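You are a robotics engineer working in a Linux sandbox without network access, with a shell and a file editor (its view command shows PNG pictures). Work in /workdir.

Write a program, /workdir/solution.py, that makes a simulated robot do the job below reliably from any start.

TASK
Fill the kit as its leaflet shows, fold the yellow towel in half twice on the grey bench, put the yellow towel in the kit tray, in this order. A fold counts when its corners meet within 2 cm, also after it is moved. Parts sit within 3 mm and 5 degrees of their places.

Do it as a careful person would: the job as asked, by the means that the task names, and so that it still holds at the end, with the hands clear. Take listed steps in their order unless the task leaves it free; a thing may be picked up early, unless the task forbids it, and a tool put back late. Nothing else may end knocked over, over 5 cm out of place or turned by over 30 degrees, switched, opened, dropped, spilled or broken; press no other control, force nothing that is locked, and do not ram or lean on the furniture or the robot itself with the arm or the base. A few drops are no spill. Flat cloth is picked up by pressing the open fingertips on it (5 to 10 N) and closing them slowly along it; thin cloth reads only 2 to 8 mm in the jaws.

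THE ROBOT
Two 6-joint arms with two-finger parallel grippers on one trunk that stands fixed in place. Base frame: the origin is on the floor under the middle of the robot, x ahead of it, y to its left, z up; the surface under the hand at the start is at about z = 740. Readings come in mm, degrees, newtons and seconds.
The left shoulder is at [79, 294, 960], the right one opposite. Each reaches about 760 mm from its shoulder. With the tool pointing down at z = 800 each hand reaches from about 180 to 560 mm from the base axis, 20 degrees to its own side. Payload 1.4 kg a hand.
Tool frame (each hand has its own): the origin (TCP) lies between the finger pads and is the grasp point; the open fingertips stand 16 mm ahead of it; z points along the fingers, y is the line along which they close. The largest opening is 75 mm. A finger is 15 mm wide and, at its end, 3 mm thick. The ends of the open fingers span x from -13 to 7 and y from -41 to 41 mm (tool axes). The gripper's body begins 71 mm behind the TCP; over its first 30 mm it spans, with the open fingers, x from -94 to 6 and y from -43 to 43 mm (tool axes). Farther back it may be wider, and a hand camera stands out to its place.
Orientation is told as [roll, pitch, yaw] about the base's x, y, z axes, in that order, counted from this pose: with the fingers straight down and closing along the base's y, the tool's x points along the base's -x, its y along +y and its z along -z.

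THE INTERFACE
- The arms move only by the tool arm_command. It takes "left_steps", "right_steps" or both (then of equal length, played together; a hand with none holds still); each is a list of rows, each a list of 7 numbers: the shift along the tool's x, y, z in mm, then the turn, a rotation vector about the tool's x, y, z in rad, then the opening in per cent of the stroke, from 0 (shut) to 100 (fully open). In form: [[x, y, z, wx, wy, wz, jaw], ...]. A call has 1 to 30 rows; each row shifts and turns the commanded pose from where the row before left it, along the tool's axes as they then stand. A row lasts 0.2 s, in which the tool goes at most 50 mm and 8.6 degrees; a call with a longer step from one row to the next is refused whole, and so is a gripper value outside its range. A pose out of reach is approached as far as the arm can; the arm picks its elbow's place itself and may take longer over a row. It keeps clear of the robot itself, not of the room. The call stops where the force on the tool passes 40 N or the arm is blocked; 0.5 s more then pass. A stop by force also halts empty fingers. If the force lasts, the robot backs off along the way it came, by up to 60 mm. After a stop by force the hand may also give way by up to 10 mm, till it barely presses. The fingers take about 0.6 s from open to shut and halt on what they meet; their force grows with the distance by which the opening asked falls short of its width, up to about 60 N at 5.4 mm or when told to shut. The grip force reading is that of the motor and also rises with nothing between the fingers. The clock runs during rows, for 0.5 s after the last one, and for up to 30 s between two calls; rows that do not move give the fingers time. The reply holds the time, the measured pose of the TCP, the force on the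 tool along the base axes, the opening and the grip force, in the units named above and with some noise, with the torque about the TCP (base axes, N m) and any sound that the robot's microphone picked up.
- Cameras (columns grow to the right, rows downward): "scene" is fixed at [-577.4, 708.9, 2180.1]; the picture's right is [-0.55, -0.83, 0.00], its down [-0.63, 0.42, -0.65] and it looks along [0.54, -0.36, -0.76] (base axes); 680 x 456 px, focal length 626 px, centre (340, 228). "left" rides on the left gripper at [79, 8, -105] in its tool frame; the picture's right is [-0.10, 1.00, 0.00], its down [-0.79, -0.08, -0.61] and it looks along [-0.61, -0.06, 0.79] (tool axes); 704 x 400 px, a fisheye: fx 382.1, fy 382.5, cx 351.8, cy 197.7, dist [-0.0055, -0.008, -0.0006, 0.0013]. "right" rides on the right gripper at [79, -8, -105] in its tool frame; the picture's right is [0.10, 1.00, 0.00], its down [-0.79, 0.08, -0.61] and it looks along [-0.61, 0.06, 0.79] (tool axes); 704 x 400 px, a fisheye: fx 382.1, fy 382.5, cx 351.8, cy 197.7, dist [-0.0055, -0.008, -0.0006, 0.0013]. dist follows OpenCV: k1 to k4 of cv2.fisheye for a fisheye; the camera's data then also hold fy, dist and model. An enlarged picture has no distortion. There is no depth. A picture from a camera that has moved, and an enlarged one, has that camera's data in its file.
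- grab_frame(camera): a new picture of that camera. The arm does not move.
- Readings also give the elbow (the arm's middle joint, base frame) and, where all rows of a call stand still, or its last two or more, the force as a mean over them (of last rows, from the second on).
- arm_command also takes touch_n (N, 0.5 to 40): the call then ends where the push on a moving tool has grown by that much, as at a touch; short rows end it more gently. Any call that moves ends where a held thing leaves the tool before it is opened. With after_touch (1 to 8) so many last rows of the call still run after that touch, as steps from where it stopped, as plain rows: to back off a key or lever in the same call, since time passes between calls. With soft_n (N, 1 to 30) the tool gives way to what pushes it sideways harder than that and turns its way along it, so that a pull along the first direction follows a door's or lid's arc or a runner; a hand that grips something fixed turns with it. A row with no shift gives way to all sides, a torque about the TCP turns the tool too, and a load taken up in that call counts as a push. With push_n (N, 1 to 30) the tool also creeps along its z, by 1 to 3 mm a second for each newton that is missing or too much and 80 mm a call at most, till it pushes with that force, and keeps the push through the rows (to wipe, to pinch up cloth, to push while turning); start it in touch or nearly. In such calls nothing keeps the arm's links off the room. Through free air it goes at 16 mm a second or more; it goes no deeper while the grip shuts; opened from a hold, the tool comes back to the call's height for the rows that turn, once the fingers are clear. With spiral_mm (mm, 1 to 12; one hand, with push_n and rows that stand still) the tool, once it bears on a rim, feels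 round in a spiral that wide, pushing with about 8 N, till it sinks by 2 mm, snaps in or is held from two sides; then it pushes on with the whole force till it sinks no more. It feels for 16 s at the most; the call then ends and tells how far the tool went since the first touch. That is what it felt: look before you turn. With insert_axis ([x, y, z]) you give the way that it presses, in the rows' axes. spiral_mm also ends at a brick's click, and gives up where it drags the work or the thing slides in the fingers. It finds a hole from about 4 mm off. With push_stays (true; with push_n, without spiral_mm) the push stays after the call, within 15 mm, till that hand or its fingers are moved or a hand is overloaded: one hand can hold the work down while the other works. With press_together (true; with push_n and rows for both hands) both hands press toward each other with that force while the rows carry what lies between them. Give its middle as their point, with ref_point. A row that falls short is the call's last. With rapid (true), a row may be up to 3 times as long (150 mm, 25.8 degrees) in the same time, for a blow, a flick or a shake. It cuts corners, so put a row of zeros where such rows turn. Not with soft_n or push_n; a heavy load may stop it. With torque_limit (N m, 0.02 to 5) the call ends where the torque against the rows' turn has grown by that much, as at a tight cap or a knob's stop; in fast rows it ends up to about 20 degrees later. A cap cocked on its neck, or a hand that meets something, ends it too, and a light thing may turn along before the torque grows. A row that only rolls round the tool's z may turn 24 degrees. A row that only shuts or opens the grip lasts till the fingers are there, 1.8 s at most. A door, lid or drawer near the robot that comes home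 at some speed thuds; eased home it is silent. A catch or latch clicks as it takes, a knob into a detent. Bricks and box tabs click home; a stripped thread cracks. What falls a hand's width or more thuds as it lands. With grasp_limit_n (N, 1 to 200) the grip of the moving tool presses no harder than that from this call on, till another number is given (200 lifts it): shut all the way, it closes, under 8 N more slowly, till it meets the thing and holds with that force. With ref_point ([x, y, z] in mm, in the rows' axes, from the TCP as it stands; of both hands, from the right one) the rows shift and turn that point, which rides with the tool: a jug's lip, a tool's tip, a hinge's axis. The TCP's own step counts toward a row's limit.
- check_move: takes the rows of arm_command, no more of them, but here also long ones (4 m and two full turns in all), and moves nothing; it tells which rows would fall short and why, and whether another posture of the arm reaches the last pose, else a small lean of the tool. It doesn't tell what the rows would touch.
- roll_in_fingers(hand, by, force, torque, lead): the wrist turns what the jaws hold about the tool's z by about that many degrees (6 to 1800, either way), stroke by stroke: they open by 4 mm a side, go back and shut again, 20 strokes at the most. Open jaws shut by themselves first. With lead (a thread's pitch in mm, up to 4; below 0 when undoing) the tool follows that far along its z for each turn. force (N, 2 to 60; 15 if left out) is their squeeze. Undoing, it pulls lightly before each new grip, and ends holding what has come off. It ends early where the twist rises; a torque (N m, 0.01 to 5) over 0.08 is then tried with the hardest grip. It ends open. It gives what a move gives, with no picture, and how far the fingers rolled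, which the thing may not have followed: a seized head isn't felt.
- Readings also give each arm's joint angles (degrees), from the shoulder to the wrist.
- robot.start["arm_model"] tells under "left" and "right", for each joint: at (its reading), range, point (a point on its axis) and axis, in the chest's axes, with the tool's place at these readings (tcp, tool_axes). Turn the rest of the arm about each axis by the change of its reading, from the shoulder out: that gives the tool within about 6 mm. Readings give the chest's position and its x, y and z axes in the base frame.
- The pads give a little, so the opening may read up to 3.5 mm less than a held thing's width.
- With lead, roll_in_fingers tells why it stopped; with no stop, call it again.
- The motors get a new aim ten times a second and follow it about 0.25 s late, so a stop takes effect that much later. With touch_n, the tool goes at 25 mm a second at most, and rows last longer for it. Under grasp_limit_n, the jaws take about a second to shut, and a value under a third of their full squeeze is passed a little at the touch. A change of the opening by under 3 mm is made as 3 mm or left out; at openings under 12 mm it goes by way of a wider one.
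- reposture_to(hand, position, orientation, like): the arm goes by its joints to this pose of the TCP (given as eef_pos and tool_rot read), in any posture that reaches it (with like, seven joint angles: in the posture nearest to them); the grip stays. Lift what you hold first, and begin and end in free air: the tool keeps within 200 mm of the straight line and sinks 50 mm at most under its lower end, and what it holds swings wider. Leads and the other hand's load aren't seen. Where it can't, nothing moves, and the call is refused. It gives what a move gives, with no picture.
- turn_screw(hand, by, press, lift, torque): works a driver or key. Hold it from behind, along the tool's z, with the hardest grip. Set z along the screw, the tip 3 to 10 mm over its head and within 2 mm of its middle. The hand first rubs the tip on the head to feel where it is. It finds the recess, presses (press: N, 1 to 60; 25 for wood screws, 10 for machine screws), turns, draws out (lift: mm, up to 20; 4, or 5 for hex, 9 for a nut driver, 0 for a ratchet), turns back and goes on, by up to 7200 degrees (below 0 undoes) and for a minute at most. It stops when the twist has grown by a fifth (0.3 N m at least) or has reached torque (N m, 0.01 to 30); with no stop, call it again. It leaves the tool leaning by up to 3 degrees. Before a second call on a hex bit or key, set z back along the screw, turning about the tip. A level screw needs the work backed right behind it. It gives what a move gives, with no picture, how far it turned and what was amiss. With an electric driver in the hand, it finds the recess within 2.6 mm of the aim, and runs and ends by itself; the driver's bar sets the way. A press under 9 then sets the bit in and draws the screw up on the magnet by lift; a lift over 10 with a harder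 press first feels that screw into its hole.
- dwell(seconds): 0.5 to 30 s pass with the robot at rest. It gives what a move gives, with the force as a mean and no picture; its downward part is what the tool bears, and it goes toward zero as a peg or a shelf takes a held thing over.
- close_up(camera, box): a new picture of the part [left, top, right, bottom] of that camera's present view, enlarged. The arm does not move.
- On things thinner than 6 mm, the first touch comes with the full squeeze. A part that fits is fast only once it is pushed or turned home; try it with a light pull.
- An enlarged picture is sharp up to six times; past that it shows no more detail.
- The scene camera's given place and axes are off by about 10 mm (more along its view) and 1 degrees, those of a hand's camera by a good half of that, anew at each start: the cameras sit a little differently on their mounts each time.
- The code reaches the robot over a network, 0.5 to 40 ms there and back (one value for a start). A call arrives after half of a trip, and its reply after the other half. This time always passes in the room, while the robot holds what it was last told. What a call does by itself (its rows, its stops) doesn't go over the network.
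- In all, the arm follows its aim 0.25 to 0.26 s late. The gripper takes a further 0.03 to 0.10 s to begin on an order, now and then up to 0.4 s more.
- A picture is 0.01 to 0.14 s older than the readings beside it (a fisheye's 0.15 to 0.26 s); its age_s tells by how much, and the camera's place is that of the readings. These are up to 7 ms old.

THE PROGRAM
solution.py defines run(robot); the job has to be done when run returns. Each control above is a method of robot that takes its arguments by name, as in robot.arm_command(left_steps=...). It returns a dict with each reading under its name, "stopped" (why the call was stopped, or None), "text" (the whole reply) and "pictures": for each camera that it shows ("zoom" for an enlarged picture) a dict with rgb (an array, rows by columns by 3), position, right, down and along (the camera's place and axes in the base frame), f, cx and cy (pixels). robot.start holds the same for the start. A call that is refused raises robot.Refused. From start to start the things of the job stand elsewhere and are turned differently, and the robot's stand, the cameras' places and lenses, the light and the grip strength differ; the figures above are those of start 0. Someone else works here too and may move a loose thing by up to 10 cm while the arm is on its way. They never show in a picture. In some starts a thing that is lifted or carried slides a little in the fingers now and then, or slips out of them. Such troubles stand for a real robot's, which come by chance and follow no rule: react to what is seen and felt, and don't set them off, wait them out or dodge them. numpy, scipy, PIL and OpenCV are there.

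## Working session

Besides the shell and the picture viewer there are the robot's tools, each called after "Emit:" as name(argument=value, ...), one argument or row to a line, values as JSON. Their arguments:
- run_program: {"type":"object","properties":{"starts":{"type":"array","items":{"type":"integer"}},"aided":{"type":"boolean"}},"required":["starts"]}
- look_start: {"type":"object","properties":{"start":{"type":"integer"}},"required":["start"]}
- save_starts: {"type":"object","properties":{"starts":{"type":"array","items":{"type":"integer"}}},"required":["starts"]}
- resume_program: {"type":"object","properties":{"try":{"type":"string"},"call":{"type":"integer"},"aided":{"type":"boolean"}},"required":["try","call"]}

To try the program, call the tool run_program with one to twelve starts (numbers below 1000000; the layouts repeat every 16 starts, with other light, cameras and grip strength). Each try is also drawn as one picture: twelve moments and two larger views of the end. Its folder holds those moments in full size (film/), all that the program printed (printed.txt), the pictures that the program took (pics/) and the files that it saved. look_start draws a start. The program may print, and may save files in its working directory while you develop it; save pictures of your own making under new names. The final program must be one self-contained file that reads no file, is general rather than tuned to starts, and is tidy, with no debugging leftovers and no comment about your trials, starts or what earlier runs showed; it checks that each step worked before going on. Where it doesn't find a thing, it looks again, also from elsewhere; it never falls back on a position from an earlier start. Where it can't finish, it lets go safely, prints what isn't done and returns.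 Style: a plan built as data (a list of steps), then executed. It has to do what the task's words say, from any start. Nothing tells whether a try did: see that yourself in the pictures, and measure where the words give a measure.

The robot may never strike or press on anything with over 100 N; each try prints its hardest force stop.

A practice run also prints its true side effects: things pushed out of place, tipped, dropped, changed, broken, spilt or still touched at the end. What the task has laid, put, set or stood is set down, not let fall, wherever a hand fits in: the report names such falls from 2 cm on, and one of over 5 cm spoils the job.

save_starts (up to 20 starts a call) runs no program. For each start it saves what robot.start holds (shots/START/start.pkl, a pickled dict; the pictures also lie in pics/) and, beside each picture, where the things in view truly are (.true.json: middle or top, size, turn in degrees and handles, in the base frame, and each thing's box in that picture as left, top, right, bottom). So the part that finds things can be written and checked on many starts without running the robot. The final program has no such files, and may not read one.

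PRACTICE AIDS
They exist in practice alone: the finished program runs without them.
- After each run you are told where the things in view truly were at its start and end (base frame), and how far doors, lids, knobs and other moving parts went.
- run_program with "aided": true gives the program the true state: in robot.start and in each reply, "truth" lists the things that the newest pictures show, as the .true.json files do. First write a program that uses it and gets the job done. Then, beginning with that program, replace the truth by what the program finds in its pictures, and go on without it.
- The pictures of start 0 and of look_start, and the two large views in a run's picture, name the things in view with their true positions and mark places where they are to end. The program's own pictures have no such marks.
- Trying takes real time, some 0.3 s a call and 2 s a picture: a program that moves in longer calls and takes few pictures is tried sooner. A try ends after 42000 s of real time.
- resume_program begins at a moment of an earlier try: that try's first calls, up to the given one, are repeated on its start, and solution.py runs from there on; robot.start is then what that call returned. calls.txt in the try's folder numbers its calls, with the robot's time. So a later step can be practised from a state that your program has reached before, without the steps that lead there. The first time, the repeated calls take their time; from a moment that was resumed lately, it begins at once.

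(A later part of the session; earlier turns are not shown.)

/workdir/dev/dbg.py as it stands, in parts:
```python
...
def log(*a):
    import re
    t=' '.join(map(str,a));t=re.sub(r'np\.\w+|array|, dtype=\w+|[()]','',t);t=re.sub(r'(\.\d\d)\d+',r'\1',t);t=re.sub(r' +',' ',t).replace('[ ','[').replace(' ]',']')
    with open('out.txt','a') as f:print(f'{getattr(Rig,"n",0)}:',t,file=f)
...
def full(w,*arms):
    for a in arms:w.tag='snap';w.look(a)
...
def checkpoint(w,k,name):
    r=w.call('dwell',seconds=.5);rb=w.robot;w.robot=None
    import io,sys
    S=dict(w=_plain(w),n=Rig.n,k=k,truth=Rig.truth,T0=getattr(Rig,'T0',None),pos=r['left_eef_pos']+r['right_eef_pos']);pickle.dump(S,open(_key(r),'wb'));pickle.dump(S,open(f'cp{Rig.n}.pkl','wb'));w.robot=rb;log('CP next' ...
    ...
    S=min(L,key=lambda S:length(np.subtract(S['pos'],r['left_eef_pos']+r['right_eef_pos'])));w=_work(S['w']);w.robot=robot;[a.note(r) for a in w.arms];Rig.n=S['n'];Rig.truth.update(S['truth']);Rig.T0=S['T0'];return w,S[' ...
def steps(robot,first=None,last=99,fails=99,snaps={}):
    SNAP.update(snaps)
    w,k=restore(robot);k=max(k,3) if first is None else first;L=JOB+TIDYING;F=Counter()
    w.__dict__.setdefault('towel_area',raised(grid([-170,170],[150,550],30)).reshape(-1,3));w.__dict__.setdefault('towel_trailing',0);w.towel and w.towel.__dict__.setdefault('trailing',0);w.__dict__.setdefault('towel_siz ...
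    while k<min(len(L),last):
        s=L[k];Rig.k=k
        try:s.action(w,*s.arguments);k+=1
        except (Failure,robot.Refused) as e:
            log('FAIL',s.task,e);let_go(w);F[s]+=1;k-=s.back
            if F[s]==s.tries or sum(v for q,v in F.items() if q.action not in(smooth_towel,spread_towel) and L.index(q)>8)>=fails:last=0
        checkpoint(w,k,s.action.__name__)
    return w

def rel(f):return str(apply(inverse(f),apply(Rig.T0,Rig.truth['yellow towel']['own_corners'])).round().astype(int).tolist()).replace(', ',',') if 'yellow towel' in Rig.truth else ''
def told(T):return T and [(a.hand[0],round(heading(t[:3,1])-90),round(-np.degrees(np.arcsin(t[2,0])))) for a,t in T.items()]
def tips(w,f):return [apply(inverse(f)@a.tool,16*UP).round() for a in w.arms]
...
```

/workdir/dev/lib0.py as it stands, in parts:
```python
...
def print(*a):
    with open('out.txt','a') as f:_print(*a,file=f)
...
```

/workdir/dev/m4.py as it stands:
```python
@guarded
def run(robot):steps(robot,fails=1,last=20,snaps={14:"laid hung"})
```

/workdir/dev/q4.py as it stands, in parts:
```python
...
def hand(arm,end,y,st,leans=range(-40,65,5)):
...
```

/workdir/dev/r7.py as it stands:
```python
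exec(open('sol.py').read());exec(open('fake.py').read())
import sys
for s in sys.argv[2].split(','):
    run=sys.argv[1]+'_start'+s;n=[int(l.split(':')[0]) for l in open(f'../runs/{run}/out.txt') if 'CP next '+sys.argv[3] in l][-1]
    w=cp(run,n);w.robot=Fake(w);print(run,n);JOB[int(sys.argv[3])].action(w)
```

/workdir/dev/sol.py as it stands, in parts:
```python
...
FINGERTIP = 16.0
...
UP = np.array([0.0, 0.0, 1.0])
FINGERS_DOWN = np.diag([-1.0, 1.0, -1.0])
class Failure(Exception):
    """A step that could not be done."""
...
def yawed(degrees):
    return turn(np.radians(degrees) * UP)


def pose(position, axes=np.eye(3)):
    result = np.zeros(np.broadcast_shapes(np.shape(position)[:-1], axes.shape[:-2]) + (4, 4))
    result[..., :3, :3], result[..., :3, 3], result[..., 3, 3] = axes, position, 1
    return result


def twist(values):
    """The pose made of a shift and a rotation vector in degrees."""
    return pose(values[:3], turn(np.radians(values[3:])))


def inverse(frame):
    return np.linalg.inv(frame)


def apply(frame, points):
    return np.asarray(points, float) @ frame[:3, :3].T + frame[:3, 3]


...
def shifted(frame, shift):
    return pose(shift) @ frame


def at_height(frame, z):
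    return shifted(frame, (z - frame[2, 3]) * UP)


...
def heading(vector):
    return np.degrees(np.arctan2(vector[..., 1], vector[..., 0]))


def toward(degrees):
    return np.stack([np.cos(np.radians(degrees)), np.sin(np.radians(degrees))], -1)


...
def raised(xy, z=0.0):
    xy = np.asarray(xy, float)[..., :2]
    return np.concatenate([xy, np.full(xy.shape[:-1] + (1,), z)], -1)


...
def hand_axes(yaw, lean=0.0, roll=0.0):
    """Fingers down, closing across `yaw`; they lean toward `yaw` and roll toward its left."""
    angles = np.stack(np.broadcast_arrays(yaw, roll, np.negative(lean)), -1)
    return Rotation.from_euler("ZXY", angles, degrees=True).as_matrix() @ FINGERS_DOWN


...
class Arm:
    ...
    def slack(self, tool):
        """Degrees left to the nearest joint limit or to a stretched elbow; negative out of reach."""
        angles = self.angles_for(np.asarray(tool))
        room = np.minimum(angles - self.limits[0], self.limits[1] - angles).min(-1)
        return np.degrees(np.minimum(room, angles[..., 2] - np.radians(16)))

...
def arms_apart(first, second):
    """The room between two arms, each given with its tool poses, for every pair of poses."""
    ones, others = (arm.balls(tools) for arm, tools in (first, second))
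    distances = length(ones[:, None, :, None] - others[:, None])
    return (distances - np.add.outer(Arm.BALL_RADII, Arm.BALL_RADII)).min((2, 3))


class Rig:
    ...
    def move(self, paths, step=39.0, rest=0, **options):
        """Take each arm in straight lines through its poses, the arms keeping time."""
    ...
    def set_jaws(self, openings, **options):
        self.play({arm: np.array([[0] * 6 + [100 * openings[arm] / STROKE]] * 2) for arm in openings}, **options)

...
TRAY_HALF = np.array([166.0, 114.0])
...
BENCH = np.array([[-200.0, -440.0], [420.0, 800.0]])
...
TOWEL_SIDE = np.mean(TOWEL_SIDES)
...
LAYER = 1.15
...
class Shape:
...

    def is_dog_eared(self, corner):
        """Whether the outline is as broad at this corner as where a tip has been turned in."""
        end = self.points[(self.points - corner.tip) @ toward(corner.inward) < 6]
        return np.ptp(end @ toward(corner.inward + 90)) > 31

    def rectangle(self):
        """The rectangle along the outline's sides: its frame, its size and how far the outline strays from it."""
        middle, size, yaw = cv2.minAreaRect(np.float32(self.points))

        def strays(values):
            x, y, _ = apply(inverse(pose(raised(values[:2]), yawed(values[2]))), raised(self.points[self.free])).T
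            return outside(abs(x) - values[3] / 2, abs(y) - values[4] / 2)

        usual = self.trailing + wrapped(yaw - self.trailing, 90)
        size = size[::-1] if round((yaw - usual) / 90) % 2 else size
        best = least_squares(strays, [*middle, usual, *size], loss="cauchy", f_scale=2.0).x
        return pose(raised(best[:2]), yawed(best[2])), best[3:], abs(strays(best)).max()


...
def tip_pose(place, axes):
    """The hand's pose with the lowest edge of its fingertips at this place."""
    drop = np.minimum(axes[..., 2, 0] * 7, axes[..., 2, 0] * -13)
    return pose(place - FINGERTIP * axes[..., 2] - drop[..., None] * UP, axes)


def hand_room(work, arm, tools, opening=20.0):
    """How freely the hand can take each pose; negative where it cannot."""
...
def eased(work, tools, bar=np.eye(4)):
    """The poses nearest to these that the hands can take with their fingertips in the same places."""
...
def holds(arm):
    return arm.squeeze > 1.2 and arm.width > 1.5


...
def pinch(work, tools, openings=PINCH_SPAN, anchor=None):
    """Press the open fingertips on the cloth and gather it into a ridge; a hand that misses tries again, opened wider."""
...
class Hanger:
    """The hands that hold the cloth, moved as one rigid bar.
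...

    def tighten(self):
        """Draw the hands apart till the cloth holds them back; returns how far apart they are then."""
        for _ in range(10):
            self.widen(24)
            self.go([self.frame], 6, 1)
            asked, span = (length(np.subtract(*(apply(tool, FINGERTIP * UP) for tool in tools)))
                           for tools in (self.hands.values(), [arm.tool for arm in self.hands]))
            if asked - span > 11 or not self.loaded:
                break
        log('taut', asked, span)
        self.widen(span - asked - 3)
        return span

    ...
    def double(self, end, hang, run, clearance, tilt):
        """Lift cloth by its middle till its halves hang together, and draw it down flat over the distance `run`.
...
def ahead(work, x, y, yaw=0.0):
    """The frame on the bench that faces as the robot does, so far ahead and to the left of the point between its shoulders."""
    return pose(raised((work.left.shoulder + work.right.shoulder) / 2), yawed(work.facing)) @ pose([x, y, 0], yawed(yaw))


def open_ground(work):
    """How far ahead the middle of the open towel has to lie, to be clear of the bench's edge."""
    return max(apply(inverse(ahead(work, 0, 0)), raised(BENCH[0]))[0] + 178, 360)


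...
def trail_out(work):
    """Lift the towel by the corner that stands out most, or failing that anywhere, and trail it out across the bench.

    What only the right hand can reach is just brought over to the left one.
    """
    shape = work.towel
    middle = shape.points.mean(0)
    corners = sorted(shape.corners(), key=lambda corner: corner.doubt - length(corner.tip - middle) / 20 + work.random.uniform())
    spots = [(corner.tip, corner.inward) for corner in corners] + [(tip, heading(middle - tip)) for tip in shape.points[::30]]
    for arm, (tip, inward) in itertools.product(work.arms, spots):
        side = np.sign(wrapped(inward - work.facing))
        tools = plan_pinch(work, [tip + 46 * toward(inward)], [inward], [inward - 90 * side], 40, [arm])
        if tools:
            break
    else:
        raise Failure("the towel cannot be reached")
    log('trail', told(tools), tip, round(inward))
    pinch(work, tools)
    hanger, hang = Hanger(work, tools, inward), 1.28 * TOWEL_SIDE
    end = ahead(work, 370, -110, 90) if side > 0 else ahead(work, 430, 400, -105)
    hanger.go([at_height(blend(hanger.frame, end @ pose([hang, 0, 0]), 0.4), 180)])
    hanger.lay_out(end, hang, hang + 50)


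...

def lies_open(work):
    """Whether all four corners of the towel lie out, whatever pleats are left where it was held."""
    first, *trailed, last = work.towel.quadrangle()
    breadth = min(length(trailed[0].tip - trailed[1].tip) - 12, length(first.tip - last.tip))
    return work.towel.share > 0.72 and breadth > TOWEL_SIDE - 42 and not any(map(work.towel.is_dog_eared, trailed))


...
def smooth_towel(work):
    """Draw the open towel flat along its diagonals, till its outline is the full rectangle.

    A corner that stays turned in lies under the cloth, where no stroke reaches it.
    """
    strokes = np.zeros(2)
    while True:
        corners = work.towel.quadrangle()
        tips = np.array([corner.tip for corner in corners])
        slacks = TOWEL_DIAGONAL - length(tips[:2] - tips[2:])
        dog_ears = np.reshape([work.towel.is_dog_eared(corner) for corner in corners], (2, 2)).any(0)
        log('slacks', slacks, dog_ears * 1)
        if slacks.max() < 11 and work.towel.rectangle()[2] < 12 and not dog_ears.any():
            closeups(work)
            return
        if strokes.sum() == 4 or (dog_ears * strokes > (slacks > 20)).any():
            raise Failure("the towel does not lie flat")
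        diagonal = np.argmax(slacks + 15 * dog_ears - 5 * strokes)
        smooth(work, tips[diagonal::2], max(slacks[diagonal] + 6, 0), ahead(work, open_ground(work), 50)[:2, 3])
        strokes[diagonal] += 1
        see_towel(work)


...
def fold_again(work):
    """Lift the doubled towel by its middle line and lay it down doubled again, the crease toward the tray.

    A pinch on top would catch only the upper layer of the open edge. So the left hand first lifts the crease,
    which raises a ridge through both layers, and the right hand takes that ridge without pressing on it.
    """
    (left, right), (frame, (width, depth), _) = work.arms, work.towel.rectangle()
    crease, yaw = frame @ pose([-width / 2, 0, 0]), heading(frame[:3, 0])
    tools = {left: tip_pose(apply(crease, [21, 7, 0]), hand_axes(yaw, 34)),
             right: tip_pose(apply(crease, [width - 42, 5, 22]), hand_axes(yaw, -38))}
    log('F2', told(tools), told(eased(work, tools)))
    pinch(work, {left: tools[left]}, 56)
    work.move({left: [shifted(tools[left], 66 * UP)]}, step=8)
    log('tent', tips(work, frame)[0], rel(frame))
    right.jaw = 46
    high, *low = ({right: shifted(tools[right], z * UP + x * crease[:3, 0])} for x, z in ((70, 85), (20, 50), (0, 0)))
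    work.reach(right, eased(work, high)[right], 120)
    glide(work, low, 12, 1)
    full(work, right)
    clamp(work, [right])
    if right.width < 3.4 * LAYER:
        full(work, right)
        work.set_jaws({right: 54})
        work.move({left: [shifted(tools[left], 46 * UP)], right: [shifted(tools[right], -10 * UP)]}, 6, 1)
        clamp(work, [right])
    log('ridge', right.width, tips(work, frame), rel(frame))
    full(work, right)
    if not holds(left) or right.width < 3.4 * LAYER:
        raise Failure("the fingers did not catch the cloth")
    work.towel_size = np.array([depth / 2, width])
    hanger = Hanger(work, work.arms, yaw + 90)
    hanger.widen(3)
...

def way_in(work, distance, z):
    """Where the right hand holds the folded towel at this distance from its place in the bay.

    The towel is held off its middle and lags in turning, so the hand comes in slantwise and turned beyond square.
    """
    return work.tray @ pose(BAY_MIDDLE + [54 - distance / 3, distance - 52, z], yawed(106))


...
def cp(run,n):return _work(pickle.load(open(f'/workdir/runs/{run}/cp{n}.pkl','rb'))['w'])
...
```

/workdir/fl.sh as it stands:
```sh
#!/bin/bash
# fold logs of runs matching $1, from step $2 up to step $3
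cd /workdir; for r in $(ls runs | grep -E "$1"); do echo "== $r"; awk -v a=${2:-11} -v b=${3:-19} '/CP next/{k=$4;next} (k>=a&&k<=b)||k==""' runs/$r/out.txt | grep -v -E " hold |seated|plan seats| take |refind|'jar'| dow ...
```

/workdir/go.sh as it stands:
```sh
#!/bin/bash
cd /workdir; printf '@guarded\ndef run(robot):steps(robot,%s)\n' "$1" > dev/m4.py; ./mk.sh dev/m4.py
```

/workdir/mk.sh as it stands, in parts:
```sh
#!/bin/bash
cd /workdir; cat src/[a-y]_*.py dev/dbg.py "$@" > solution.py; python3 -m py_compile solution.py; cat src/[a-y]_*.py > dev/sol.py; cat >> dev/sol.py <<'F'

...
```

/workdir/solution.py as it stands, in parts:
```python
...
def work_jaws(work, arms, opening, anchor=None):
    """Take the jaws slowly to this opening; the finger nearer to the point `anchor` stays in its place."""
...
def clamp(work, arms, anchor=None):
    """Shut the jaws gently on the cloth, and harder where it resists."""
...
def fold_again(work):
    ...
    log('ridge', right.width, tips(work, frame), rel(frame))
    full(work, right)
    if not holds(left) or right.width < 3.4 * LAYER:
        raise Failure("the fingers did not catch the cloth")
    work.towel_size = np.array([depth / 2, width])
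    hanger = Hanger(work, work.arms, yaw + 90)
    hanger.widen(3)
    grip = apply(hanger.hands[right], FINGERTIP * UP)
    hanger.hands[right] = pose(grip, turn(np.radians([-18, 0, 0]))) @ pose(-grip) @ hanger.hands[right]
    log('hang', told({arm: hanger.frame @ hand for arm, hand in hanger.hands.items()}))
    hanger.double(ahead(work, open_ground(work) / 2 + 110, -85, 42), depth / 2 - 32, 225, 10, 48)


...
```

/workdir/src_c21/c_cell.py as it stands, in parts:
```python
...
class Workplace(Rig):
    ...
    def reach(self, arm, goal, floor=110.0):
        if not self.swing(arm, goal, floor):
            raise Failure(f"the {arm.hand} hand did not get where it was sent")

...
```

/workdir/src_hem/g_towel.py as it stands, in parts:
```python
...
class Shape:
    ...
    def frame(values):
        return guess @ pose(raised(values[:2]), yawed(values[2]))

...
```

View /workdir/dev/v.png

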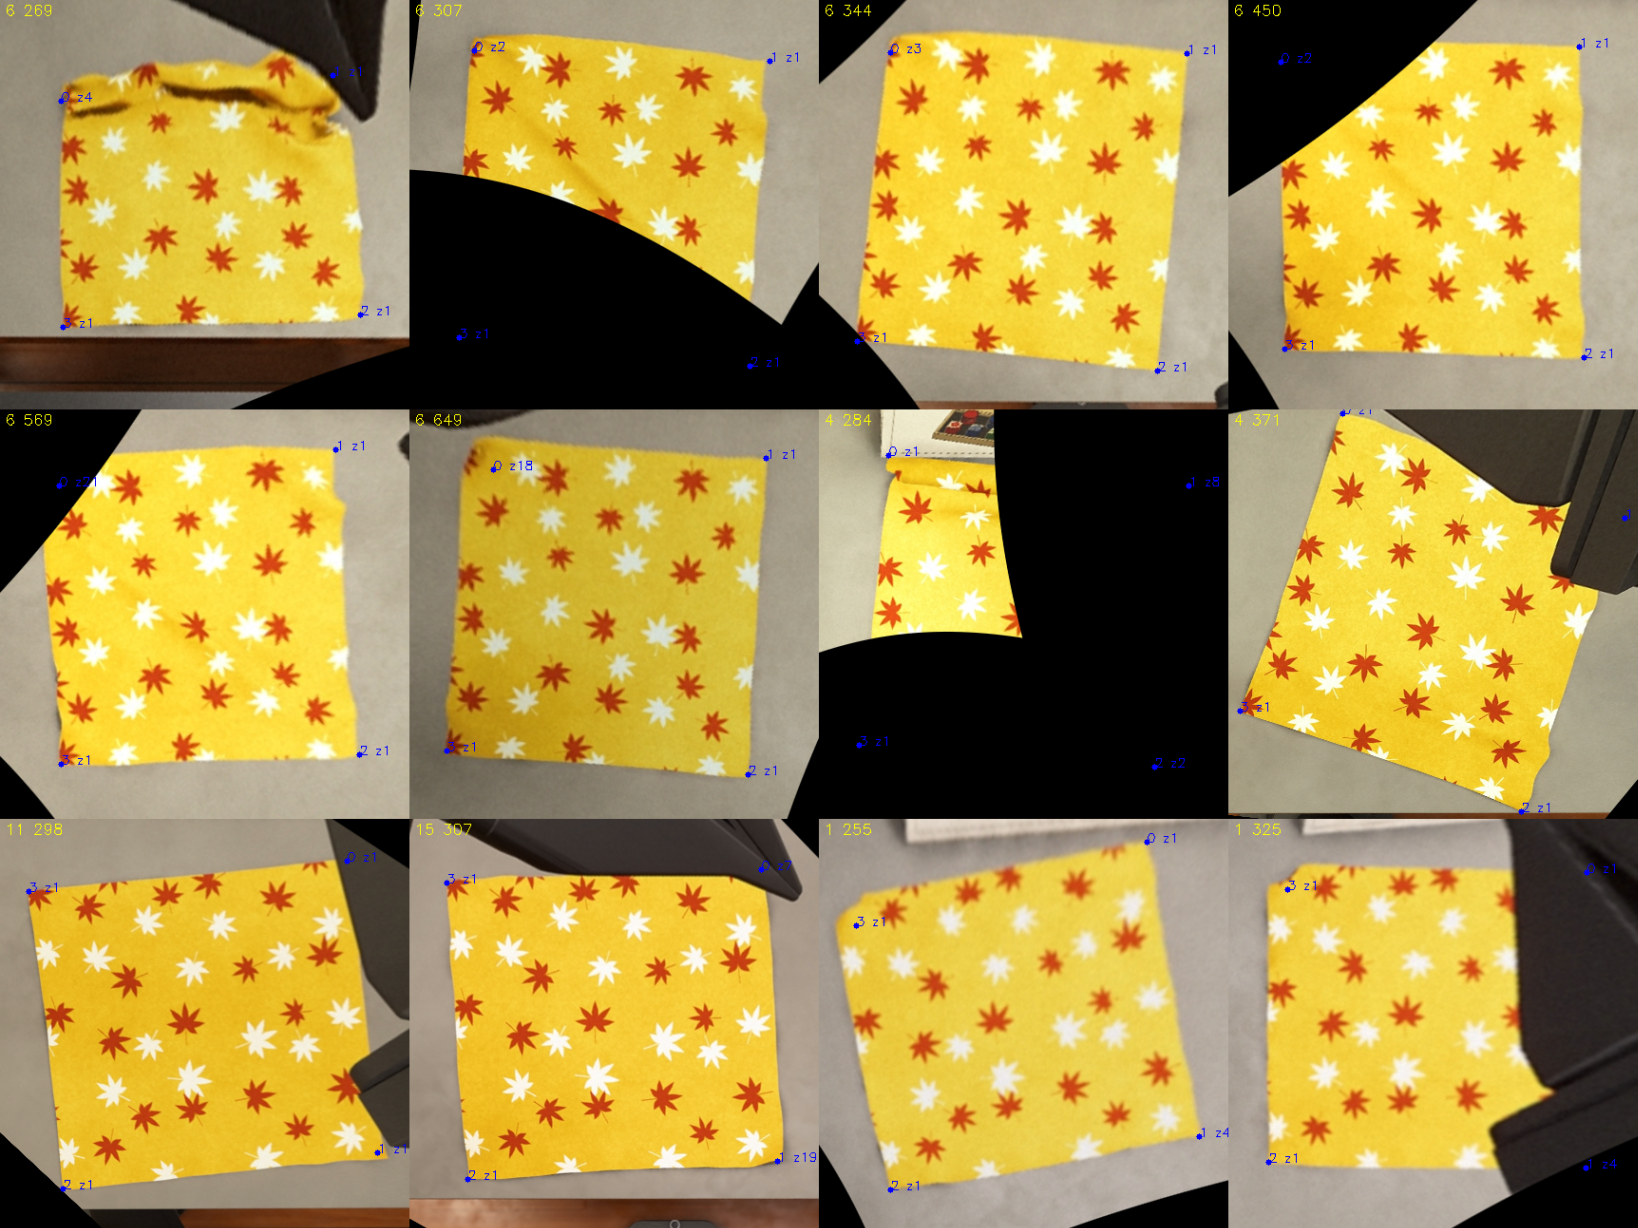

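```bash
cd /workdir && ./fl.sh '^149_start(4|11)$' 11 12 'free|stroked|open|release|hung' 170 | awk '/^==/{print} /F1/{for(i=n-5;i<n;i++)print b[i];p=5} p>0{print;p--} {b[n++]=$0}'; grep -h -B3 ' F1 ' runs/14[679]_*/out.txt | grep -c pinch; grep -h ' F1 ' runs/14[679]_*/out.txt | wc -l
```

```text
== 149_start11
283: slacks [13.5 4.3] [0 0]
283: smooth ['l',-37,15,'r',-37,0] 20
297: shape 0.99 [-15 96] -174 [313 334] 6 [-3,2,0,7] [[157,-52,1],[-150,-84,15],[-188,247,1],[125,283,1]]
297: slacks [-8 3.7] [0 0]
308: pinch 'l',3.0 'r',2.4
308: F1 ['l',-264,0,'r',-264,0] [[-2,-132,2],[-2,134,-0]] [[-135,164,2],[131,143,15],[80,-184,1],[-136,-171,1]]
311: lifted [[-0,134,172],[-1,-132,169]] [[13,-161,32],[-23,-141,37],[-11,184,58],[-7,175,41]]
313: bar [[-2,132,144],[-0,-134,146]] [[7,-161,8],[-25,-144,14],[-9,181,26],[-5,174,15]]
316: laid 3.0/13.1N z6 2.4/12.7N z9 [[-103,-130,3],[-101,-121,1],[53,179,1],[64,163,1]]
== 149_start4
== 149_start4
359: slacks [6.2 13.5] [0 0]
359: smooth ['r',27,0,'l',27,0] 20
370: shape 0.97 [3 133] -19 [326 312] 6 [8,2,-2,0] [[212,228,1],[102,-69,7],[-207,40,1],[-101,336,1]]
370: slacks [7.9 3] [0 0]
380: pinch 'r',2.5 'l',2.5
380: F1 ['r',71,12,'l',71,0] [[-14,125,1],[-8,-126,3]] [[150,157,1],[139,-159,7],[-158,-153,1],[-143,160,1]]
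383: lifted [[-3,128,182],[0,-128,183]] [[0,151,13],[6,-163,32],[-1,-146,27],[-7,165,48]]
385: bar [[-4,127,153],[-0,-128,157]] [[-3,152,1],[17,-159,5],[8,-148,1],[-3,164,18]]
388: laid 2.7/12.4N z8 2.5/11.6N z10 [[167,183,1],[-10,-80,8],[-1,-66,4],[143,213,2]]
36
35
```

```bash
cd /workdir/dev && cat > r8.py <<'EOF'
exec(open('sol.py').read())
for s in (0,1,3,7,10,11,12,13,14,15):
    run=f'149_start{s}';n=[int(l.split(':')[0]) for l in open(f'../runs/{run}/out.txt') if 'CP next 14' in l][-1]
    w=cp(run,n);frame,(width,depth),_=w.towel.rectangle();A=inverse(ahead(w,0,0))
    crease=frame@pose([-width/2,0,0]);yaw=heading(frame[:3,0]);leans=np.arange(-60,20,2);out=[]
    for d in ((0,0),(0,-40),(0,-80),(-20,-60)):
        T=tip_pose(apply(crease,[width-42,5,22])+[*d,0],hand_axes(yaw,leans));ok=leans[hand_room(w,w.right,T,46)>1];out.append((ok.min(),ok.max()) if len(ok) else None)
        T=tip_pose(apply(crease,[21,5,0])+[*d,0],hand_axes(yaw,-leans));ok=-leans[hand_room(w,w.left,T,46)>1];out.append((ok.min(),ok.max()) if len(ok) else None)
    print(s,apply(A,crease[:3,3]).round()[:2],round(yaw-w.facing),'edge',apply(A,raised(BENCH[0]))[0].round(),'tray',apply(A@w.tray,[0,TRAY_HALF[1],0]).round()[:2],str(out).replace('np.int64',''))
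EOF
python3 r8.py | sed 's/[()]//g'; cat fake.py
```

```text
0 [260.  34.] -31 edge 189.0 tray [ 396. -238.] [-26, 18, -18, 46, -28, 18, -14, 46, -30, 18, -6, 46, -34, 18, -14, 46]
1 [259.  36.] -31 edge 143.0 tray [ 349. -239.] [-26, 18, -18, 46, -28, 18, -14, 46, -30, 18, -8, 46, -36, 18, -14, 46]
3 [256.  37.] -33 edge 123.0 tray [ 328. -280.] [-24, 18, -18, 48, -28, 18, -18, 48, -30, 18, -10, 48, -34, 18, -18, 48]
7 [284.  34.] -32 edge 235.0 tray [ 436. -235.] [-18, 18, -16, 44, -24, 18, -10, 44, -26, 18, -2, 44, -30, 18, -10, 44]
10 [256.  36.] -32 edge 174.0 tray [ 380. -285.] [-26, 18, -18, 44, -30, 18, -16, 44, -32, 18, -8, 44, -38, 18, -16, 32]
11 [285.  37.] -30 edge 234.0 tray [ 440. -280.] [-14, 18, -18, 44, -20, 18, -12, 44, -24, 18, -4, 44, -28, 18, -12, 44]
12 [257.  33.] -33 edge 134.0 tray [ 339. -282.] [-30, 18, -18, 46, -32, 18, -14, 46, -34, 18, -6, 46, -38, 18, -14, 46]
13 [257.  36.] -32 edge 182.0 tray [ 386. -280.] [-28, 18, -18, 46, -32, 18, -14, 46, -34, 18, -8, 46, -38, 18, -14, 46]
14 [255.  38.] -31 edge 172.0 tray [ 379. -284.] [-30, 18, -18, 44, -34, 18, -14, 44, -36, 18, -8, 44, -40, 18, -14, 44]
15 [283.  35.] -31 edge 233.0 tray [ 439. -284.] [-14, 18, -18, 46, -20, 18, -10, 46, -24, 18, -4, 46, -28, 18, -10, 46]
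# offline kinematic stand-in: exec after sol.py
class Fake:
    class Refused(Exception):pass
    def __init__(s,w):s.w=w;s.tr=[];s.quiet=False;s.c={};s.c0={a:a.command for a in w.arms}
    def arm_command(s,**k):
        w=s.w;r={'stopped':None,'text':''};P={}
        n=max(len(k.get(a.hand+'_steps',[])) for a in w.arms)
        for a in w.arms:
            t=a.read_tool;c=s.c.setdefault(a,s.c0[a]);L=[]
            for row in k.get(a.hand+'_steps',[[0]*6+[a.jaw/.75]]*n):
                s.c[a]=c=c@pose(row[:3],turn(np.array(row[3:6])));t=c if apply(a.true_pose(c),16*UP)[2]>-4 else t;L.append(t)
            P[a]=a.true_pose(np.array(L))
            r[a.hand+'_eef_pos']=t[:3,3];r[a.hand+'_tool_rot']=Rotation.from_matrix(t[:3,:3]@FINGERS_DOWN).as_euler('xyz',degrees=True);r[a.hand+'_width']=max(row[6]*.75,0 if k.get('grasp_limit_n')==200 else 4);r[a.hand+'_grip_force']=20*(row[6]<5)
        ap=np.diag(arms_apart(*P.items())).min()
        s.tr.append(P)
        if not s.quiet:print(n,'apart %.0f'%ap,*[f"| {apply(P[a][-1],16*UP).round().astype(int)} {told({a:P[a][-1]})[0][1:]} sl {a.slack(P[a]).min():.0f} rm {hand_room(w,a,P[a]).min():.0f}" for a in w.arms])
        return r
def say(w,t,*a):print('--',t)
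def rel(*a):return ''
def snap(*a):pass
def full(*a):pass
def C():return np.zeros(0)
SETTLE=[]
def lying_end(w,g,*a):return g
def see_towel(*a,**k):pass
def rect(w,c,yaw,size):
    cells=grid([-400,-500],[500,800],CELL);l=apply(inverse(pose(raised(c),yawed(yaw))),raised(cells))
    w.towel=Shape((abs(l[...,:2])<np.array(size)/2).all(-1),cells[0,0],yaw,False,cells[...,0]>9999)
def tips(*a):return ['','']
def peek(*a):pass
Rig.look=lambda *a,**k:None
```

```bash
cd /workdir && grep -n "towel_size\|self.random" src/c_cell.py; ./ed <<'EOF'
f=F('i')
f.sub("    tools = {left: tip_pose(apply(crease, [21","    pinch(work, {left: tools[left]}, 56)","""    grips = tip_pose(apply(crease, [width - 40, 6, 22]), hand_axes(yaw, np.arange(-34, 10, 2)))
    grips = grips[hand_room(work, right, grips, 46) > 1.5]
    bite = tip_pose(apply(crease, [21, 7, 0]), hand_axes(yaw, 35))
    if not len(grips) or left.slack(bite) < 0:
        raise Failure("the doubled towel cannot be reached")
    tools = {left: bite, right: grips[0]}
    log('F2', told(tools), told(eased(work, tools)))
""")
f.sub("    work.move({left: [shifted(tools[left], 66 * UP)]}, step=8)","    full(work, right)\n    clamp","""    full(work, left)
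    tent = eased(work, {left: shifted(bite, 66 * UP), right: grips[0]})[left]
    work.move({left: [tent]}, step=8)
    log('tent', tips(work, frame)[0], rel(frame))
    right.jaw = 46
    high, *low = ({right: shifted(tools[right], z * UP + x * crease[:3, 0])} for x, z in ((75, 80), (25, 42), (0, 0)))
    work.reach(right, eased(work, high)[right], 120)
    work.move({right: [eased(work, low[0])[right], grips[0]]}, 12, 1)
""")
f.rep("left: [shifted(tools[left], 46 * UP)], right: [shifted(tools[right], -10 * UP)]","left: [shifted(tent, -15 * UP)], right: [shifted(tools[right], -12 * UP)]")
f.rep("""    pinch(work, tools)
    hanger, hang = Hanger(work, tools, inward), TOWEL_SIDE - 50
""","""    pinch(work, tools)
    work.hangings += 1
    hanger, hang = Hanger(work, tools, inward), TOWEL_SIDE - 50
""")
f.rep('''def lies_open(work):''','''def leeway(work):
    """By how much a flaw in the outline is forgiven, once it has outlasted many hangings."""
    return 2.5 * max(work.hangings - 5, 0)


def lies_open(work):''')
f.rep("""    return work.towel.share > 0.72 and breadth > TOWEL_SIDE - 42 and not any(map(work.towel.is_dog_eared, trailed))""",
"""    return work.towel.share > 0.72 and max(TOWEL_SIDE - 42 - breadth, *map(work.towel.dog_ear, trailed)) < leeway(work)""")
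f.rep("[work.towel.is_dog_eared(corner) for corner in corners]","[work.towel.dog_ear(corner) > leeway(work) for corner in corners]")
f.rep("if slacks.max() < 11 and work.towel.rectangle()[2] < 12 and not dog_ears.any():","if max(*slacks, work.towel.rectangle()[2] - 1) < 10 + strokes.sum() + leeway(work) and not dog_ears.any():")
f=F('g')
f.sub("    def is_dog_eared","    def rectangle",'''    def dog_ear(self, corner):
        """How much broader the outline is at this corner than a tip that lies out can make it."""
        end = self.points[(self.points - corner.tip) @ toward(corner.inward) < 6]
        return np.ptp(end @ toward(corner.inward + 90)) - 31

''')
F('dev/dbg.py').rep("        checkpoint(w,k,s.action.__name__)","        checkpoint(w,k,s.action.__name__)\n        if time.time()-_T0>cap and k<12:log('CAP');break")
F('dev/dbg.py').rep("fails=99,snaps={}):","fails=99,snaps={},cap=1900):")
F('dev/dbg.py').rep("w.__dict__.setdefault('towel_trailing',0);","w.__dict__.setdefault('towel_trailing',0);w.__dict__.setdefault('hangings',0);")
EOF
sed -n '/^class Workplace/,/^    def [a-z]*_room/p' src/c_cell.py | head -24
```

```text
20:        self.towel_size = None
23:        self.random = np.random.default_rng(0)
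102:        bearing = np.radians(self.random.uniform(-110, 110, count))
103:        reach, z = self.random.uniform(170, 620, count), self.random.uniform(110, 400, count)
105:        wrists = self.random.uniform([-65, -45, -110], [20, 45, 110], (count, 3))
class Workplace(Rig):
    """The robot together with what it knows of the bench."""

    def __init__(self, robot):
        super().__init__(robot)
        self.tray = np.eye(4)
        self.leaflet = None
        self.orders = []
        self.parts = {}
        self.filled = set()
        self.towel = None
        self.towel_size = None
        self.towel_trailing = 0.0
        self.towel_area = raised(grid([-170, 170], [150, 550], 30)).reshape(-1, 3)
        self.random = np.random.default_rng(0)

    @property
    def taken(self):
        return [order.place for order in self.filled]

    @property
    def facing(self):
        return heading(self.right.stand[:3, 0])
```

```bash
cd /workdir && ./ed <<'EOF'
F('c').rep("        self.towel_trailing = 0.0\n","        self.towel_trailing = 0.0\n        self.hangings = 0\n")
EOF
./go.sh 'fails=1,snaps={12:"HUNG",14:"HUNG"}'; cd dev; python3 r7.py 149 15,7 14 | cut -c1-150 | tail -42
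```

```text
tent  
25 apart 105 | [-127  136   67] (-27, 59) sl 27 rm 10 | [ 23  47 103] (-30, 2) sl 10 rm 8
12 apart 48 | [-127  136   67] (-27, 59) sl 27 rm 10 | [-44  85  23] (-31, -12) sl 7 rm 5
12 apart 48 | [-127  136   67] (-27, 59) sl 27 rm 10 | [-44  85  23] (-31, -12) sl 7 rm 5
pinch ('r', 4)
ridge 4 ['', ''] 
hang [('l', -27, 59), ('r', -31, 6)]
11 apart 33 | [-127  136  175] (-27, 59) sl 26 rm 9 | [-42  83 173] (-32, -2) sl 13 rm 10
lifted [('l', -27, 59), ('r', -32, -2)] ['', ''] 
8 apart 34 | [ 22 206 167] (-43, 50) sl 32 rm 10 | [ 89 130 165] (-50, -2) sl 13 rm 10
8 apart 35 | [ 21 206 144] (-44, 59) sl 42 rm 10 | [ 89 130 145] (-41, 0) sl 12 rm 10
bar ['', ''] 
-- hung
30 apart -12 | [-143   61   11] (-48, 44) sl 12 rm 4 | [-72 -11  12] (-47, 5) sl 10 rm 8
10 apart -12 | [-148   54    8] (-53, 36) sl 47 rm 6 | [-82 -19   8] (-48, 5) sl 24 rm 10
-- laid
149_start7 392
F2 [('l', -32, 35), ('r', -32, -16)] [('l', -32, 42), ('r', -33, -24)]
23 apart 349 | [-126   29   85] (-32, 35) sl 24 rm 10 | [-305 -570  203] (-66, 0) sl 16 rm 10
3 apart 352 | [-126   30   55] (-32, 35) sl 51 rm 10 | [-305 -570  203] (-66, 0) sl 16 rm 10
4 apart 356 | [-127   30   12] (-32, 35) sl 49 rm 10 | [-305 -570  203] (-66, 0) sl 16 rm 10
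2 apart 364 | [-127   30    1] (-32, 35) sl 48 rm 7 | [-305 -570  203] (-66, 0) sl 16 rm 10
9 apart 367 | [-133   34   -3] (-32, 33) sl 48 rm 3 | [-305 -570  203] (-66, 0) sl 16 rm 10
14 apart 367 | [-133   34   -3] (-32, 33) sl 48 rm 3 | [-305 -570  203] (-66, 0) sl 16 rm 10
pinch ('l', 4)
12 apart 320 | [-125   29   72] (-30, 54) sl 33 rm 3 | [-305 -570  203] (-66, 0) sl 16 rm 10
tent  
23 apart 99 | [-125   29   72] (-30, 54) sl 33 rm 10 | [ 17 -62 104] (-32, -3) sl 8 rm 6
12 apart 43 | [-125   29   72] (-30, 54) sl 33 rm 10 | [-47 -22  24] (-33, -16) sl 6 rm 4
12 apart 43 | [-125   29   72] (-30, 54) sl 33 rm 10 | [-47 -22  24] (-33, -16) sl 6 rm 4
pinch ('r', 4)
ridge 4 ['', ''] 
hang [('l', -30, 54), ('r', -33, 2)]
14 apart 27 | [-126   28  176] (-28, 31) sl 31 rm 10 | [-45 -23 177] (-33, 2) sl 13 rm 10
lifted [('l', -28, 31), ('r', -33, 2)] ['', ''] 
9 apart 26 | [ 23 100 165] (-46, 54) sl 40 rm 10 | [ 87  26 169] (-53, -6) sl 14 rm 10
5 apart 39 | [ 21 100 142] (-46, 54) sl 54 rm 10 | [ 85  26 141] (-53, -6) sl 36 rm 10
bar ['', ''] 
-- hung
30 apart -5 | [-127  -35   22] (-44, 48) sl 25 rm 6 | [ -67 -107   16] (-49, 1) sl 9 rm 7
4 apart 38 | [-147  -50    7] (-42, 41) sl 46 rm 4 | [ -86 -123    6] (-37, 7) sl 29 rm 2
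-- laid
```

```bash
cd /workdir && ./go.sh 'fails=1,last=15'; sed -i 's/np.arange(-34, 10, 2)/np.arange(-14, 10, 2)/' solution.py
```

```text
(no output)
```

Emit:
resume_program(
  try="149_start12",
  call=292,
  aided=true,
)

```text
start 12: the program ran to its end; ended at 682 s after 21 calls; force stops 0; side effects: kit towel is still touched; picture: runs/152_start12/film.png
truly, at the start (base frame, mm): red plum stamp middle [544.0, -384.0, 760.0], turned -145.0 degrees; blue wave stamp middle [236.0, -366.0, 760.0], turned -152.0 degrees; green pine stamp middle [437.0, -390.0, 760.0], turned 10.0 degrees; purple iris stamp middle [486.0, -334.0, 760.0], turned -20.0 degrees; red ink jar middle [313.0, -261.0, 760.0], turned 162.0 degrees; blue ink jar middle [334.0, -370.0, 760.0], turned -70.0 degrees; green ink jar middle [480.0, -277.0, 760.0], turned 2.0 degrees; yellow towel middle [368.0, 324.0, 759.0], its own corners [[394.0, 341.0, 741.0], [380.0, 239.0, 746.0], [397.0, 271.0, 793.0], [275.0, 432.0, 741.0]], 26% lying open; grey bench top [535.0, 80.0, 740.0], turned 90.0 degrees; kit tray top [449.0, -105.0, 745.0], turned 90.0 degrees; kit tray middle [395.0, -105.0, 753.0], turned -90.0 degrees
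truly, at the end (base frame, mm): red plum stamp middle [266.0, -319.0, 765.0], turned -91.0 degrees; blue wave stamp middle [265.0, -371.0, 765.0], turned -91.0 degrees; green pine stamp middle [264.0, -423.0, 765.0], turned -91.0 degrees; purple iris stamp middle [263.0, -477.0, 765.0], turned -91.0 degrees; red ink jar middle [317.0, -334.0, 765.0], turned 146.0 degrees; blue ink jar middle [315.0, -399.0, 765.0], turned -146.0 degrees; green ink jar middle [314.0, -464.0, 765.0], turned -105.0 degrees; yellow towel middle [411.0, -22.0, 753.0], its own corners [[513.0, -28.0, 759.0], [517.0, -32.0, 756.0], [507.0, 3.0, 741.0], [484.0, 33.0, 741.0]], 18% lying open; grey bench top [535.0, 80.0, 740.0], turned 90.0 degrees; kit tray top [455.0, -400.0, 745.0], turned 89.0 degrees; kit tray middle [401.0, -399.0, 753.0], turned -91.0 degrees; kit leaflet middle [728.0, -167.0, 873.0], turned -96.0 degrees
```

```bash
cd /workdir; cat runs/152*/out.txt | cut -c1-200; ./go.sh 'fails=1,last=15'; sed -i 's/np.arange(-34, 10, 2)/np.arange(-14, 10, 2)/; s/hand_axes(yaw, 35))/hand_axes(yaw, 41))/; s/\[-18, 0, 0\]/[-6, 0, 0]/' solution.py; python3 - <<'EOF'
s=open('solution.py').read()
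a="    full(work, right)\n    clamp(work, [right])\n"
assert s.count(a)==1
s=s.replace(a,"    full(work, right)\n    work_jaws(work, [right], 16)\n    work.move({left: [eased(work, {left: shifted(bite, 36 * UP), right: grips[0]})[left]]}, 8, 1)\n    full(work,right)\n    log('lowered',told({a:a.tool for a in work.arms}))\n    clamp(work, [right])\n")
open('solution.py','w').write(s)
EOF
```

```text
292: F2 ['l', -33, 35, 'r', -33, -14] ['l', -33, 42, 'r', -33, -21]
298: pinch 'l', 15.6
299: wad 3.4
301: tent [-57. 7. 67.] [[42,-132,2],[41,-137,1],[53,151,1],[54,147,3]]
305: pinch 'r', 5.3
305: ridge 5.3 [[-57., 7., 67.], [37., 8., 25.]] [[47,-119,2],[46,-124,1],[57,141,1],[57,137,3]]
306: hang ['l', -32, 47, 'r', -33, 4]
307: lifted ['l', -32, 30, 'r', -33, 4] [[-1., 47., 168.], [1., -50., 167.]] [[13,-83,38],[20,-87,32],[20,-84,27],[21,-82,36]]
308: STOP stopped in row 13 right hand: the held thing left the tool; the commanded pose is now the measured one
310: bar [[-1., 50., 144.], [-1., -48., 144.]] [[20,-41,1],[16,-55,1],[31,-40,1],[41,-5,1]]
310: hung 3.2/29.5N z144 0.0/4.5N z144 [168,149,1] [[6,-13,0],[7,8,0],[-8,41,0]] SPREAD 56
312: laid 3.2/29.3N z14 0.0/4.4N z9 [[118,77,19],[122,73,16],[112,108,1],[89,138,1]]
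313: CP next 15 fold_again t 682.3 173
313: real time 173
```

Emit:
resume_program(
  try="149_start12",
  call=292,
  aided=true,
)

```text
start 12: the program ran to its end; ended at 679 s after 21 calls; force stops 0; side effects: kit towel is still touched; picture: runs/153_start12/film.png
truly, at the start (base frame, mm): red plum stamp middle [544.0, -384.0, 760.0], turned -145.0 degrees; blue wave stamp middle [236.0, -366.0, 760.0], turned -152.0 degrees; green pine stamp middle [437.0, -390.0, 760.0], turned 10.0 degrees; purple iris stamp middle [486.0, -334.0, 760.0], turned -20.0 degrees; red ink jar middle [313.0, -261.0, 760.0], turned 162.0 degrees; blue ink jar middle [334.0, -370.0, 760.0], turned -70.0 degrees; green ink jar middle [480.0, -277.0, 760.0], turned 2.0 degrees; yellow towel middle [368.0, 324.0, 759.0], its own corners [[394.0, 341.0, 741.0], [380.0, 239.0, 746.0], [397.0, 271.0, 793.0], [275.0, 432.0, 741.0]], 26% lying open; grey bench top [535.0, 80.0, 740.0], turned 90.0 degrees; kit tray top [449.0, -105.0, 745.0], turned 90.0 degrees; kit tray middle [395.0, -105.0, 753.0], turned -90.0 degrees
truly, at the end (base frame, mm): red plum stamp middle [266.0, -319.0, 765.0], turned -91.0 degrees; blue wave stamp middle [265.0, -371.0, 765.0], turned -91.0 degrees; green pine stamp middle [264.0, -423.0, 765.0], turned -91.0 degrees; purple iris stamp middle [263.0, -477.0, 765.0], turned -91.0 degrees; red ink jar middle [317.0, -334.0, 765.0], turned 146.0 degrees; blue ink jar middle [315.0, -399.0, 765.0], turned -146.0 degrees; green ink jar middle [314.0, -464.0, 765.0], turned -105.0 degrees; yellow towel middle [405.0, -38.0, 747.0], its own corners [[511.0, -40.0, 742.0], [511.0, -22.0, 745.0], [510.0, -19.0, 746.0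], [504.0, -30.0, 747.0]], 25% lying open; grey bench top [535.0, 80.0, 740.0], turned 90.0 degrees; kit tray top [455.0, -400.0, 745.0], turned 89.0 degrees; kit tray middle [401.0, -399.0, 753.0], turned -91.0 degrees; kit leaflet middle [728.0, -167.0, 873.0], turned -96.0 degrees
```

```bash
cd /workdir; cat runs/153*/out.txt | cut -c1-200
```

```text
292: F2 ['l', -33, 41, 'r', -33, -14] ['l', -33, 41, 'r', -33, -25]
298: pinch 'l', 4.1
300: tent [-59. 7. 67.] [[26,-143,2],[24,-148,1],[33,151,1],[36,147,3]]
306: lowered ['l', -33, 41, 'r', -33, -14]
307: pinch 'r', 4.2
307: ridge 4.2 [[-56., 8., 39.], [37., 8., 26.]] [[41,-123,2],[40,-128,1],[41,144,1],[42,141,3]]
308: hang ['l', -33, 41, 'r', -33, -8]
309: lifted ['l', -33, 41, 'r', -33, -6] [[0., 46., 168.], [1., -47., 168.]] [[28,-70,28],[35,-68,15],[43,-59,19],[43,-67,32]]
311: bar [[0., 49., 143.], [2., -47., 141.]] [[22,-63,7],[26,-67,3],[23,-62,1],[41,-66,4]]
311: hung 4.1/11.8N z143 4.1/10.7N z141 [184,134,7] [[6,0,-4],[0,2,-6],[16,11,-3]] SPREAD 20
312: laid 4.2/12.1N z10 4.2/12.5N z12 [116,65,2] [[0,18,3],[-2,21,4],[-7,10,5]] SPREAD 21
313: CP next 15 fold_again t 679.4 155
313: real time 155
```

```bash
cd /workdir/dev && cat > r9.py <<'EOF'
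exec(open('sol.py').read())
for s in (12,15):
    run=f'149_start{s}';n=[int(l.split(':')[0]) for l in open(f'../runs/{run}/out.txt') if 'CP next 14' in l][-1]
    w=cp(run,n);frame,(width,depth),_=w.towel.rectangle();end=ahead(w,open_ground(w)/2+110,-85,42)
    pick=frame@pose([-10,6,0],yawed(90))
    for name,F in(('pick',at_height(pick,30)),('up',at_height(pick,170)),('up t15',at_height(pick,170)@twist([0,0,0,0,-15,0])),('start',end@twist([225,0,145,0,-30,0])),('mid',end@twist([120,0,90,0,-30,0])),('end',end@twist([0,0,9,0,-48,0]))):
        out=[]
        for R in(-30,-20,-10,0):
            r=F@pose([0,-49,0],hand_axes(-90,R))@pose(-16*UP);Ls=np.arange(10,70,2);l=F@pose([0,49,0],hand_axes(-90,Ls))@pose(-16*UP)
            ap=arms_apart((w.left,l),(w.right,r[None]))[:,0];ok=Ls[(hand_room(w,w.left,l)>0)]
            out.append('R%d rm%3.0f L>%s/%s'%(R,hand_room(w,w.right,r[None])[0],Ls[ap>21][:1],Ls[ap>36][:1]))
        print(s,'%-7s'%name,' | '.join(out),'Lok',ok[:1],ok[-1:])
EOF
python3 r9.py
```

```text
12 pick    R-30 rm -1 L>[30]/[34] | R-20 rm 10 L>[36]/[42] | R-10 rm 10 L>[46]/[52] | R0 rm 10 L>[58]/[66] Lok [10] [56]
12 up      R-30 rm-24 L>[28]/[34] | R-20 rm-20 L>[36]/[42] | R-10 rm -5 L>[46]/[52] | R0 rm  4 L>[58]/[66] Lok [10] [68]
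12 up t15  R-30 rm  3 L>[28]/[34] | R-20 rm 10 L>[36]/[42] | R-10 rm 10 L>[46]/[52] | R0 rm 10 L>[58]/[66] Lok [10] [68]
12 start   R-30 rm-18 L>[28]/[32] | R-20 rm  6 L>[34]/[40] | R-10 rm 10 L>[46]/[52] | R0 rm 10 L>[58]/[66] Lok [10] [68]
12 mid     R-30 rm 10 L>[30]/[34] | R-20 rm 10 L>[36]/[42] | R-10 rm 10 L>[46]/[52] | R0 rm 10 L>[58]/[66] Lok [10] [68]
12 end     R-30 rm-22 L>[30]/[34] | R-20 rm -9 L>[38]/[42] | R-10 rm  3 L>[46]/[52] | R0 rm  9 L>[58]/[66] Lok [] []
15 pick    R-30 rm-18 L>[28]/[34] | R-20 rm-18 L>[36]/[40] | R-10 rm  9 L>[46]/[52] | R0 rm 10 L>[58]/[66] Lok [10] [56]
15 up      R-30 rm-24 L>[28]/[32] | R-20 rm-20 L>[36]/[40] | R-10 rm-18 L>[46]/[52] | R0 rm-18 L>[58]/[66] Lok [10] [68]
15 up t15  R-30 rm-18 L>[28]/[34] | R-20 rm  2 L>[36]/[40] | R-10 rm 10 L>[46]/[52] | R0 rm 10 L>[58]/[66] Lok [10] [68]
15 start   R-30 rm-18 L>[26]/[30] | R-20 rm-18 L>[34]/[40] | R-10 rm -5 L>[46]/[52] | R0 rm 10 L>[58]/[66] Lok [10] [68]
15 mid     R-30 rm 10 L>[28]/[32] | R-20 rm 10 L>[36]/[40] | R-10 rm 10 L>[46]/[52] | R0 rm 10 L>[58]/[66] Lok [10] [68]
15 end     R-30 rm-22 L>[30]/[34] | R-20 rm -9 L>[36]/[42] | R-10 rm  3 L>[46]/[52] | R0 rm  9 L>[58]/[66] Lok [10] [30]
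```

```bash
cd /workdir && ./ed <<'EOF'
f=F('i')
f.sub("    grips = tip_pose(apply(crease, [width - 40","def way_in","""    bite = tip_pose(apply(crease, [20, 7, 0]), hand_axes(yaw, 36))
    tent, ridge = shifted(bite, 64 * UP), tip_pose(apply(crease, [width - 39, 9, 22]), hand_axes(yaw, -30, 14))
    ridge = eased(work, {right: ridge}, crease @ pose(np.zeros(3), yawed(90)))[right]
    log('F2', told({left: bite, right: ridge}))
    if min(left.slack(bite), right.slack(ridge)) < 0:
        raise Failure("the doubled towel cannot be reached")
    pinch(work, {left: bite}, 56)
    full(work, left)
    work.move({left: [tent]}, step=8)
    log('tent', tips(work, frame)[0], rel(frame))
    right.jaw = 48
    high, low = (eased(work, {right: shifted(ridge, z * UP + x * crease[:3, 0])})[right] for x, z in ((75, 80), (25, 42)))
    work.reach(right, high, 120)
    work.move({right: [low, ridge]}, 12, 1)
    full(work, right)
    clamp(work, [right])
    if right.width < 3.4 * LAYER:
        full(work, right)
        work.set_jaws({right: 54})
        work.move({left: [shifted(tent, -15 * UP)], right: [shifted(ridge, -12 * UP)]}, 6, 1)
        clamp(work, [right])
    log('ridge', right.width, tips(work, frame), rel(frame))
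    full(work, right)
    if not holds(left) or right.width < 3.4 * LAYER:
        raise Failure("the fingers did not catch the cloth")
    work.towel_size = np.array([depth / 2, width])
    hanger = Hanger(work, work.arms, yaw + 90)
    hanger.turn_hands({left: hand_axes(-90, 40, 18), right: hand_axes(-90, -18, 18)})
    hanger.double(ahead(work, 296, -90, 42), depth / 2 - 32, 205, 10, 22)


""")
f=F('h')
f.rep('''    def tighten(self):''','''    def turn_hands(self, axes):
        """Turn each hand about its fingertips to these axes of the bar's frame."""
        self.hands = {arm: pose(apply(hand, FINGERTIP * UP), axes[arm]) @ pose(-FINGERTIP * UP) for arm, hand in self.hands.items()}

    def tighten(self):''')
F('dev/dbg.py').sub("def told(T)","def tips","def told(T):return T and [(a.hand[0],*[round(v) for v in Rotation.from_matrix(t[:3,:3]@FINGERS_DOWN).as_euler('ZXY',degrees=True)[[0,2,1]]*[1,-1,1]]) for a,t in T.items()]\n")
EOF
./go.sh 'fails=1,snaps={12:"HUNG",14:"HUNG"}'; cd dev; python3 r7.py 149 15,3 14 | cut -c1-150 | grep -v -E '\(-6[56], 0, 0\)|^(bar|--|ridge|pinch|tent)'
```

```text
149_start15 335
F2 [('l', -31, 36, 0), ('r', -31, -30, 22)]
25 apart 94 | [-123  134   72] (-31, 36, 0) sl 49 rm 10 | [ 25  49 107] (-24, -14, 30) sl 12 rm 10
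12 apart 50 | [-123  134   72] (-31, 36, 0) sl 49 rm 10 | [-41  87  27] (-31, -30, 22) sl 15 rm 10
12 apart 50 | [-123  134   72] (-31, 36, 0) sl 49 rm 10 | [-41  87  27] (-31, -30, 22) sl 19 rm 10
12 apart 24 | [-122  134  175] (-30, 40, 18) sl 49 rm 10 | [-41  85 169] (-30, -18, 18) sl 11 rm 9
lifted [('l', -30, 40, 18), ('r', -30, -18, 18)] ['', ''] 
8 apart 22 | [-10 185 166] (-48, 40, 18) sl 59 rm 10 | [ 50 116 164] (-49, -18, 42) sl 23 rm 10
5 apart 37 | [-14 186 142] (-49, 40, 18) sl 62 rm 10 | [ 48 115 141] (-49, -18, 41) sl 44 rm 10
26 apart 23 | [-166   45   13] (-48, 41, 32) sl 45 rm 5 | [-103  -23   10] (-48, -18, 8) sl 44 rm 8
149_start3 560
F2 [('l', -33, 36, 0), ('r', -33, -30, 14)]
23 apart 80 | [-44 187  72] (-33, 36, 0) sl 43 rm 10 | [ 99 100 107] (-28, -15, 22) sl 14 rm 10
12 apart 43 | [-44 187  72] (-33, 36, 0) sl 43 rm 10 | [ 35 140  30] (-33, -30, 14) sl 6 rm 4
12 apart 43 | [-44 187  72] (-33, 36, 0) sl 43 rm 10 | [ 35 140  30] (-33, -30, 14) sl 22 rm 10
12 apart 35 | [-44 186 175] (-31, 40, 10) sl 36 rm 6 | [ 35 139 172] (-31, -18, 34) sl 27 rm 10
lifted [('l', -31, 40, 10), ('r', -31, -18, 34)] ['', ''] 
8 apart 34 | [ 97 236 165] (-48, 40, 18) sl 55 rm 10 | [159 168 164] (-48, -18, 42) sl 37 rm 10
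5 apart 37 | [ 94 239 141] (-48, 40, 18) sl 61 rm 10 | [155 168 140] (-48, -18, 41) sl 40 rm 10
19 apart 35 | [-59 103   5] (-48, 40, 8) sl 50 rm 9 | [ 7 31 12] (-48, -17, 32) sl 44 rm 8
```

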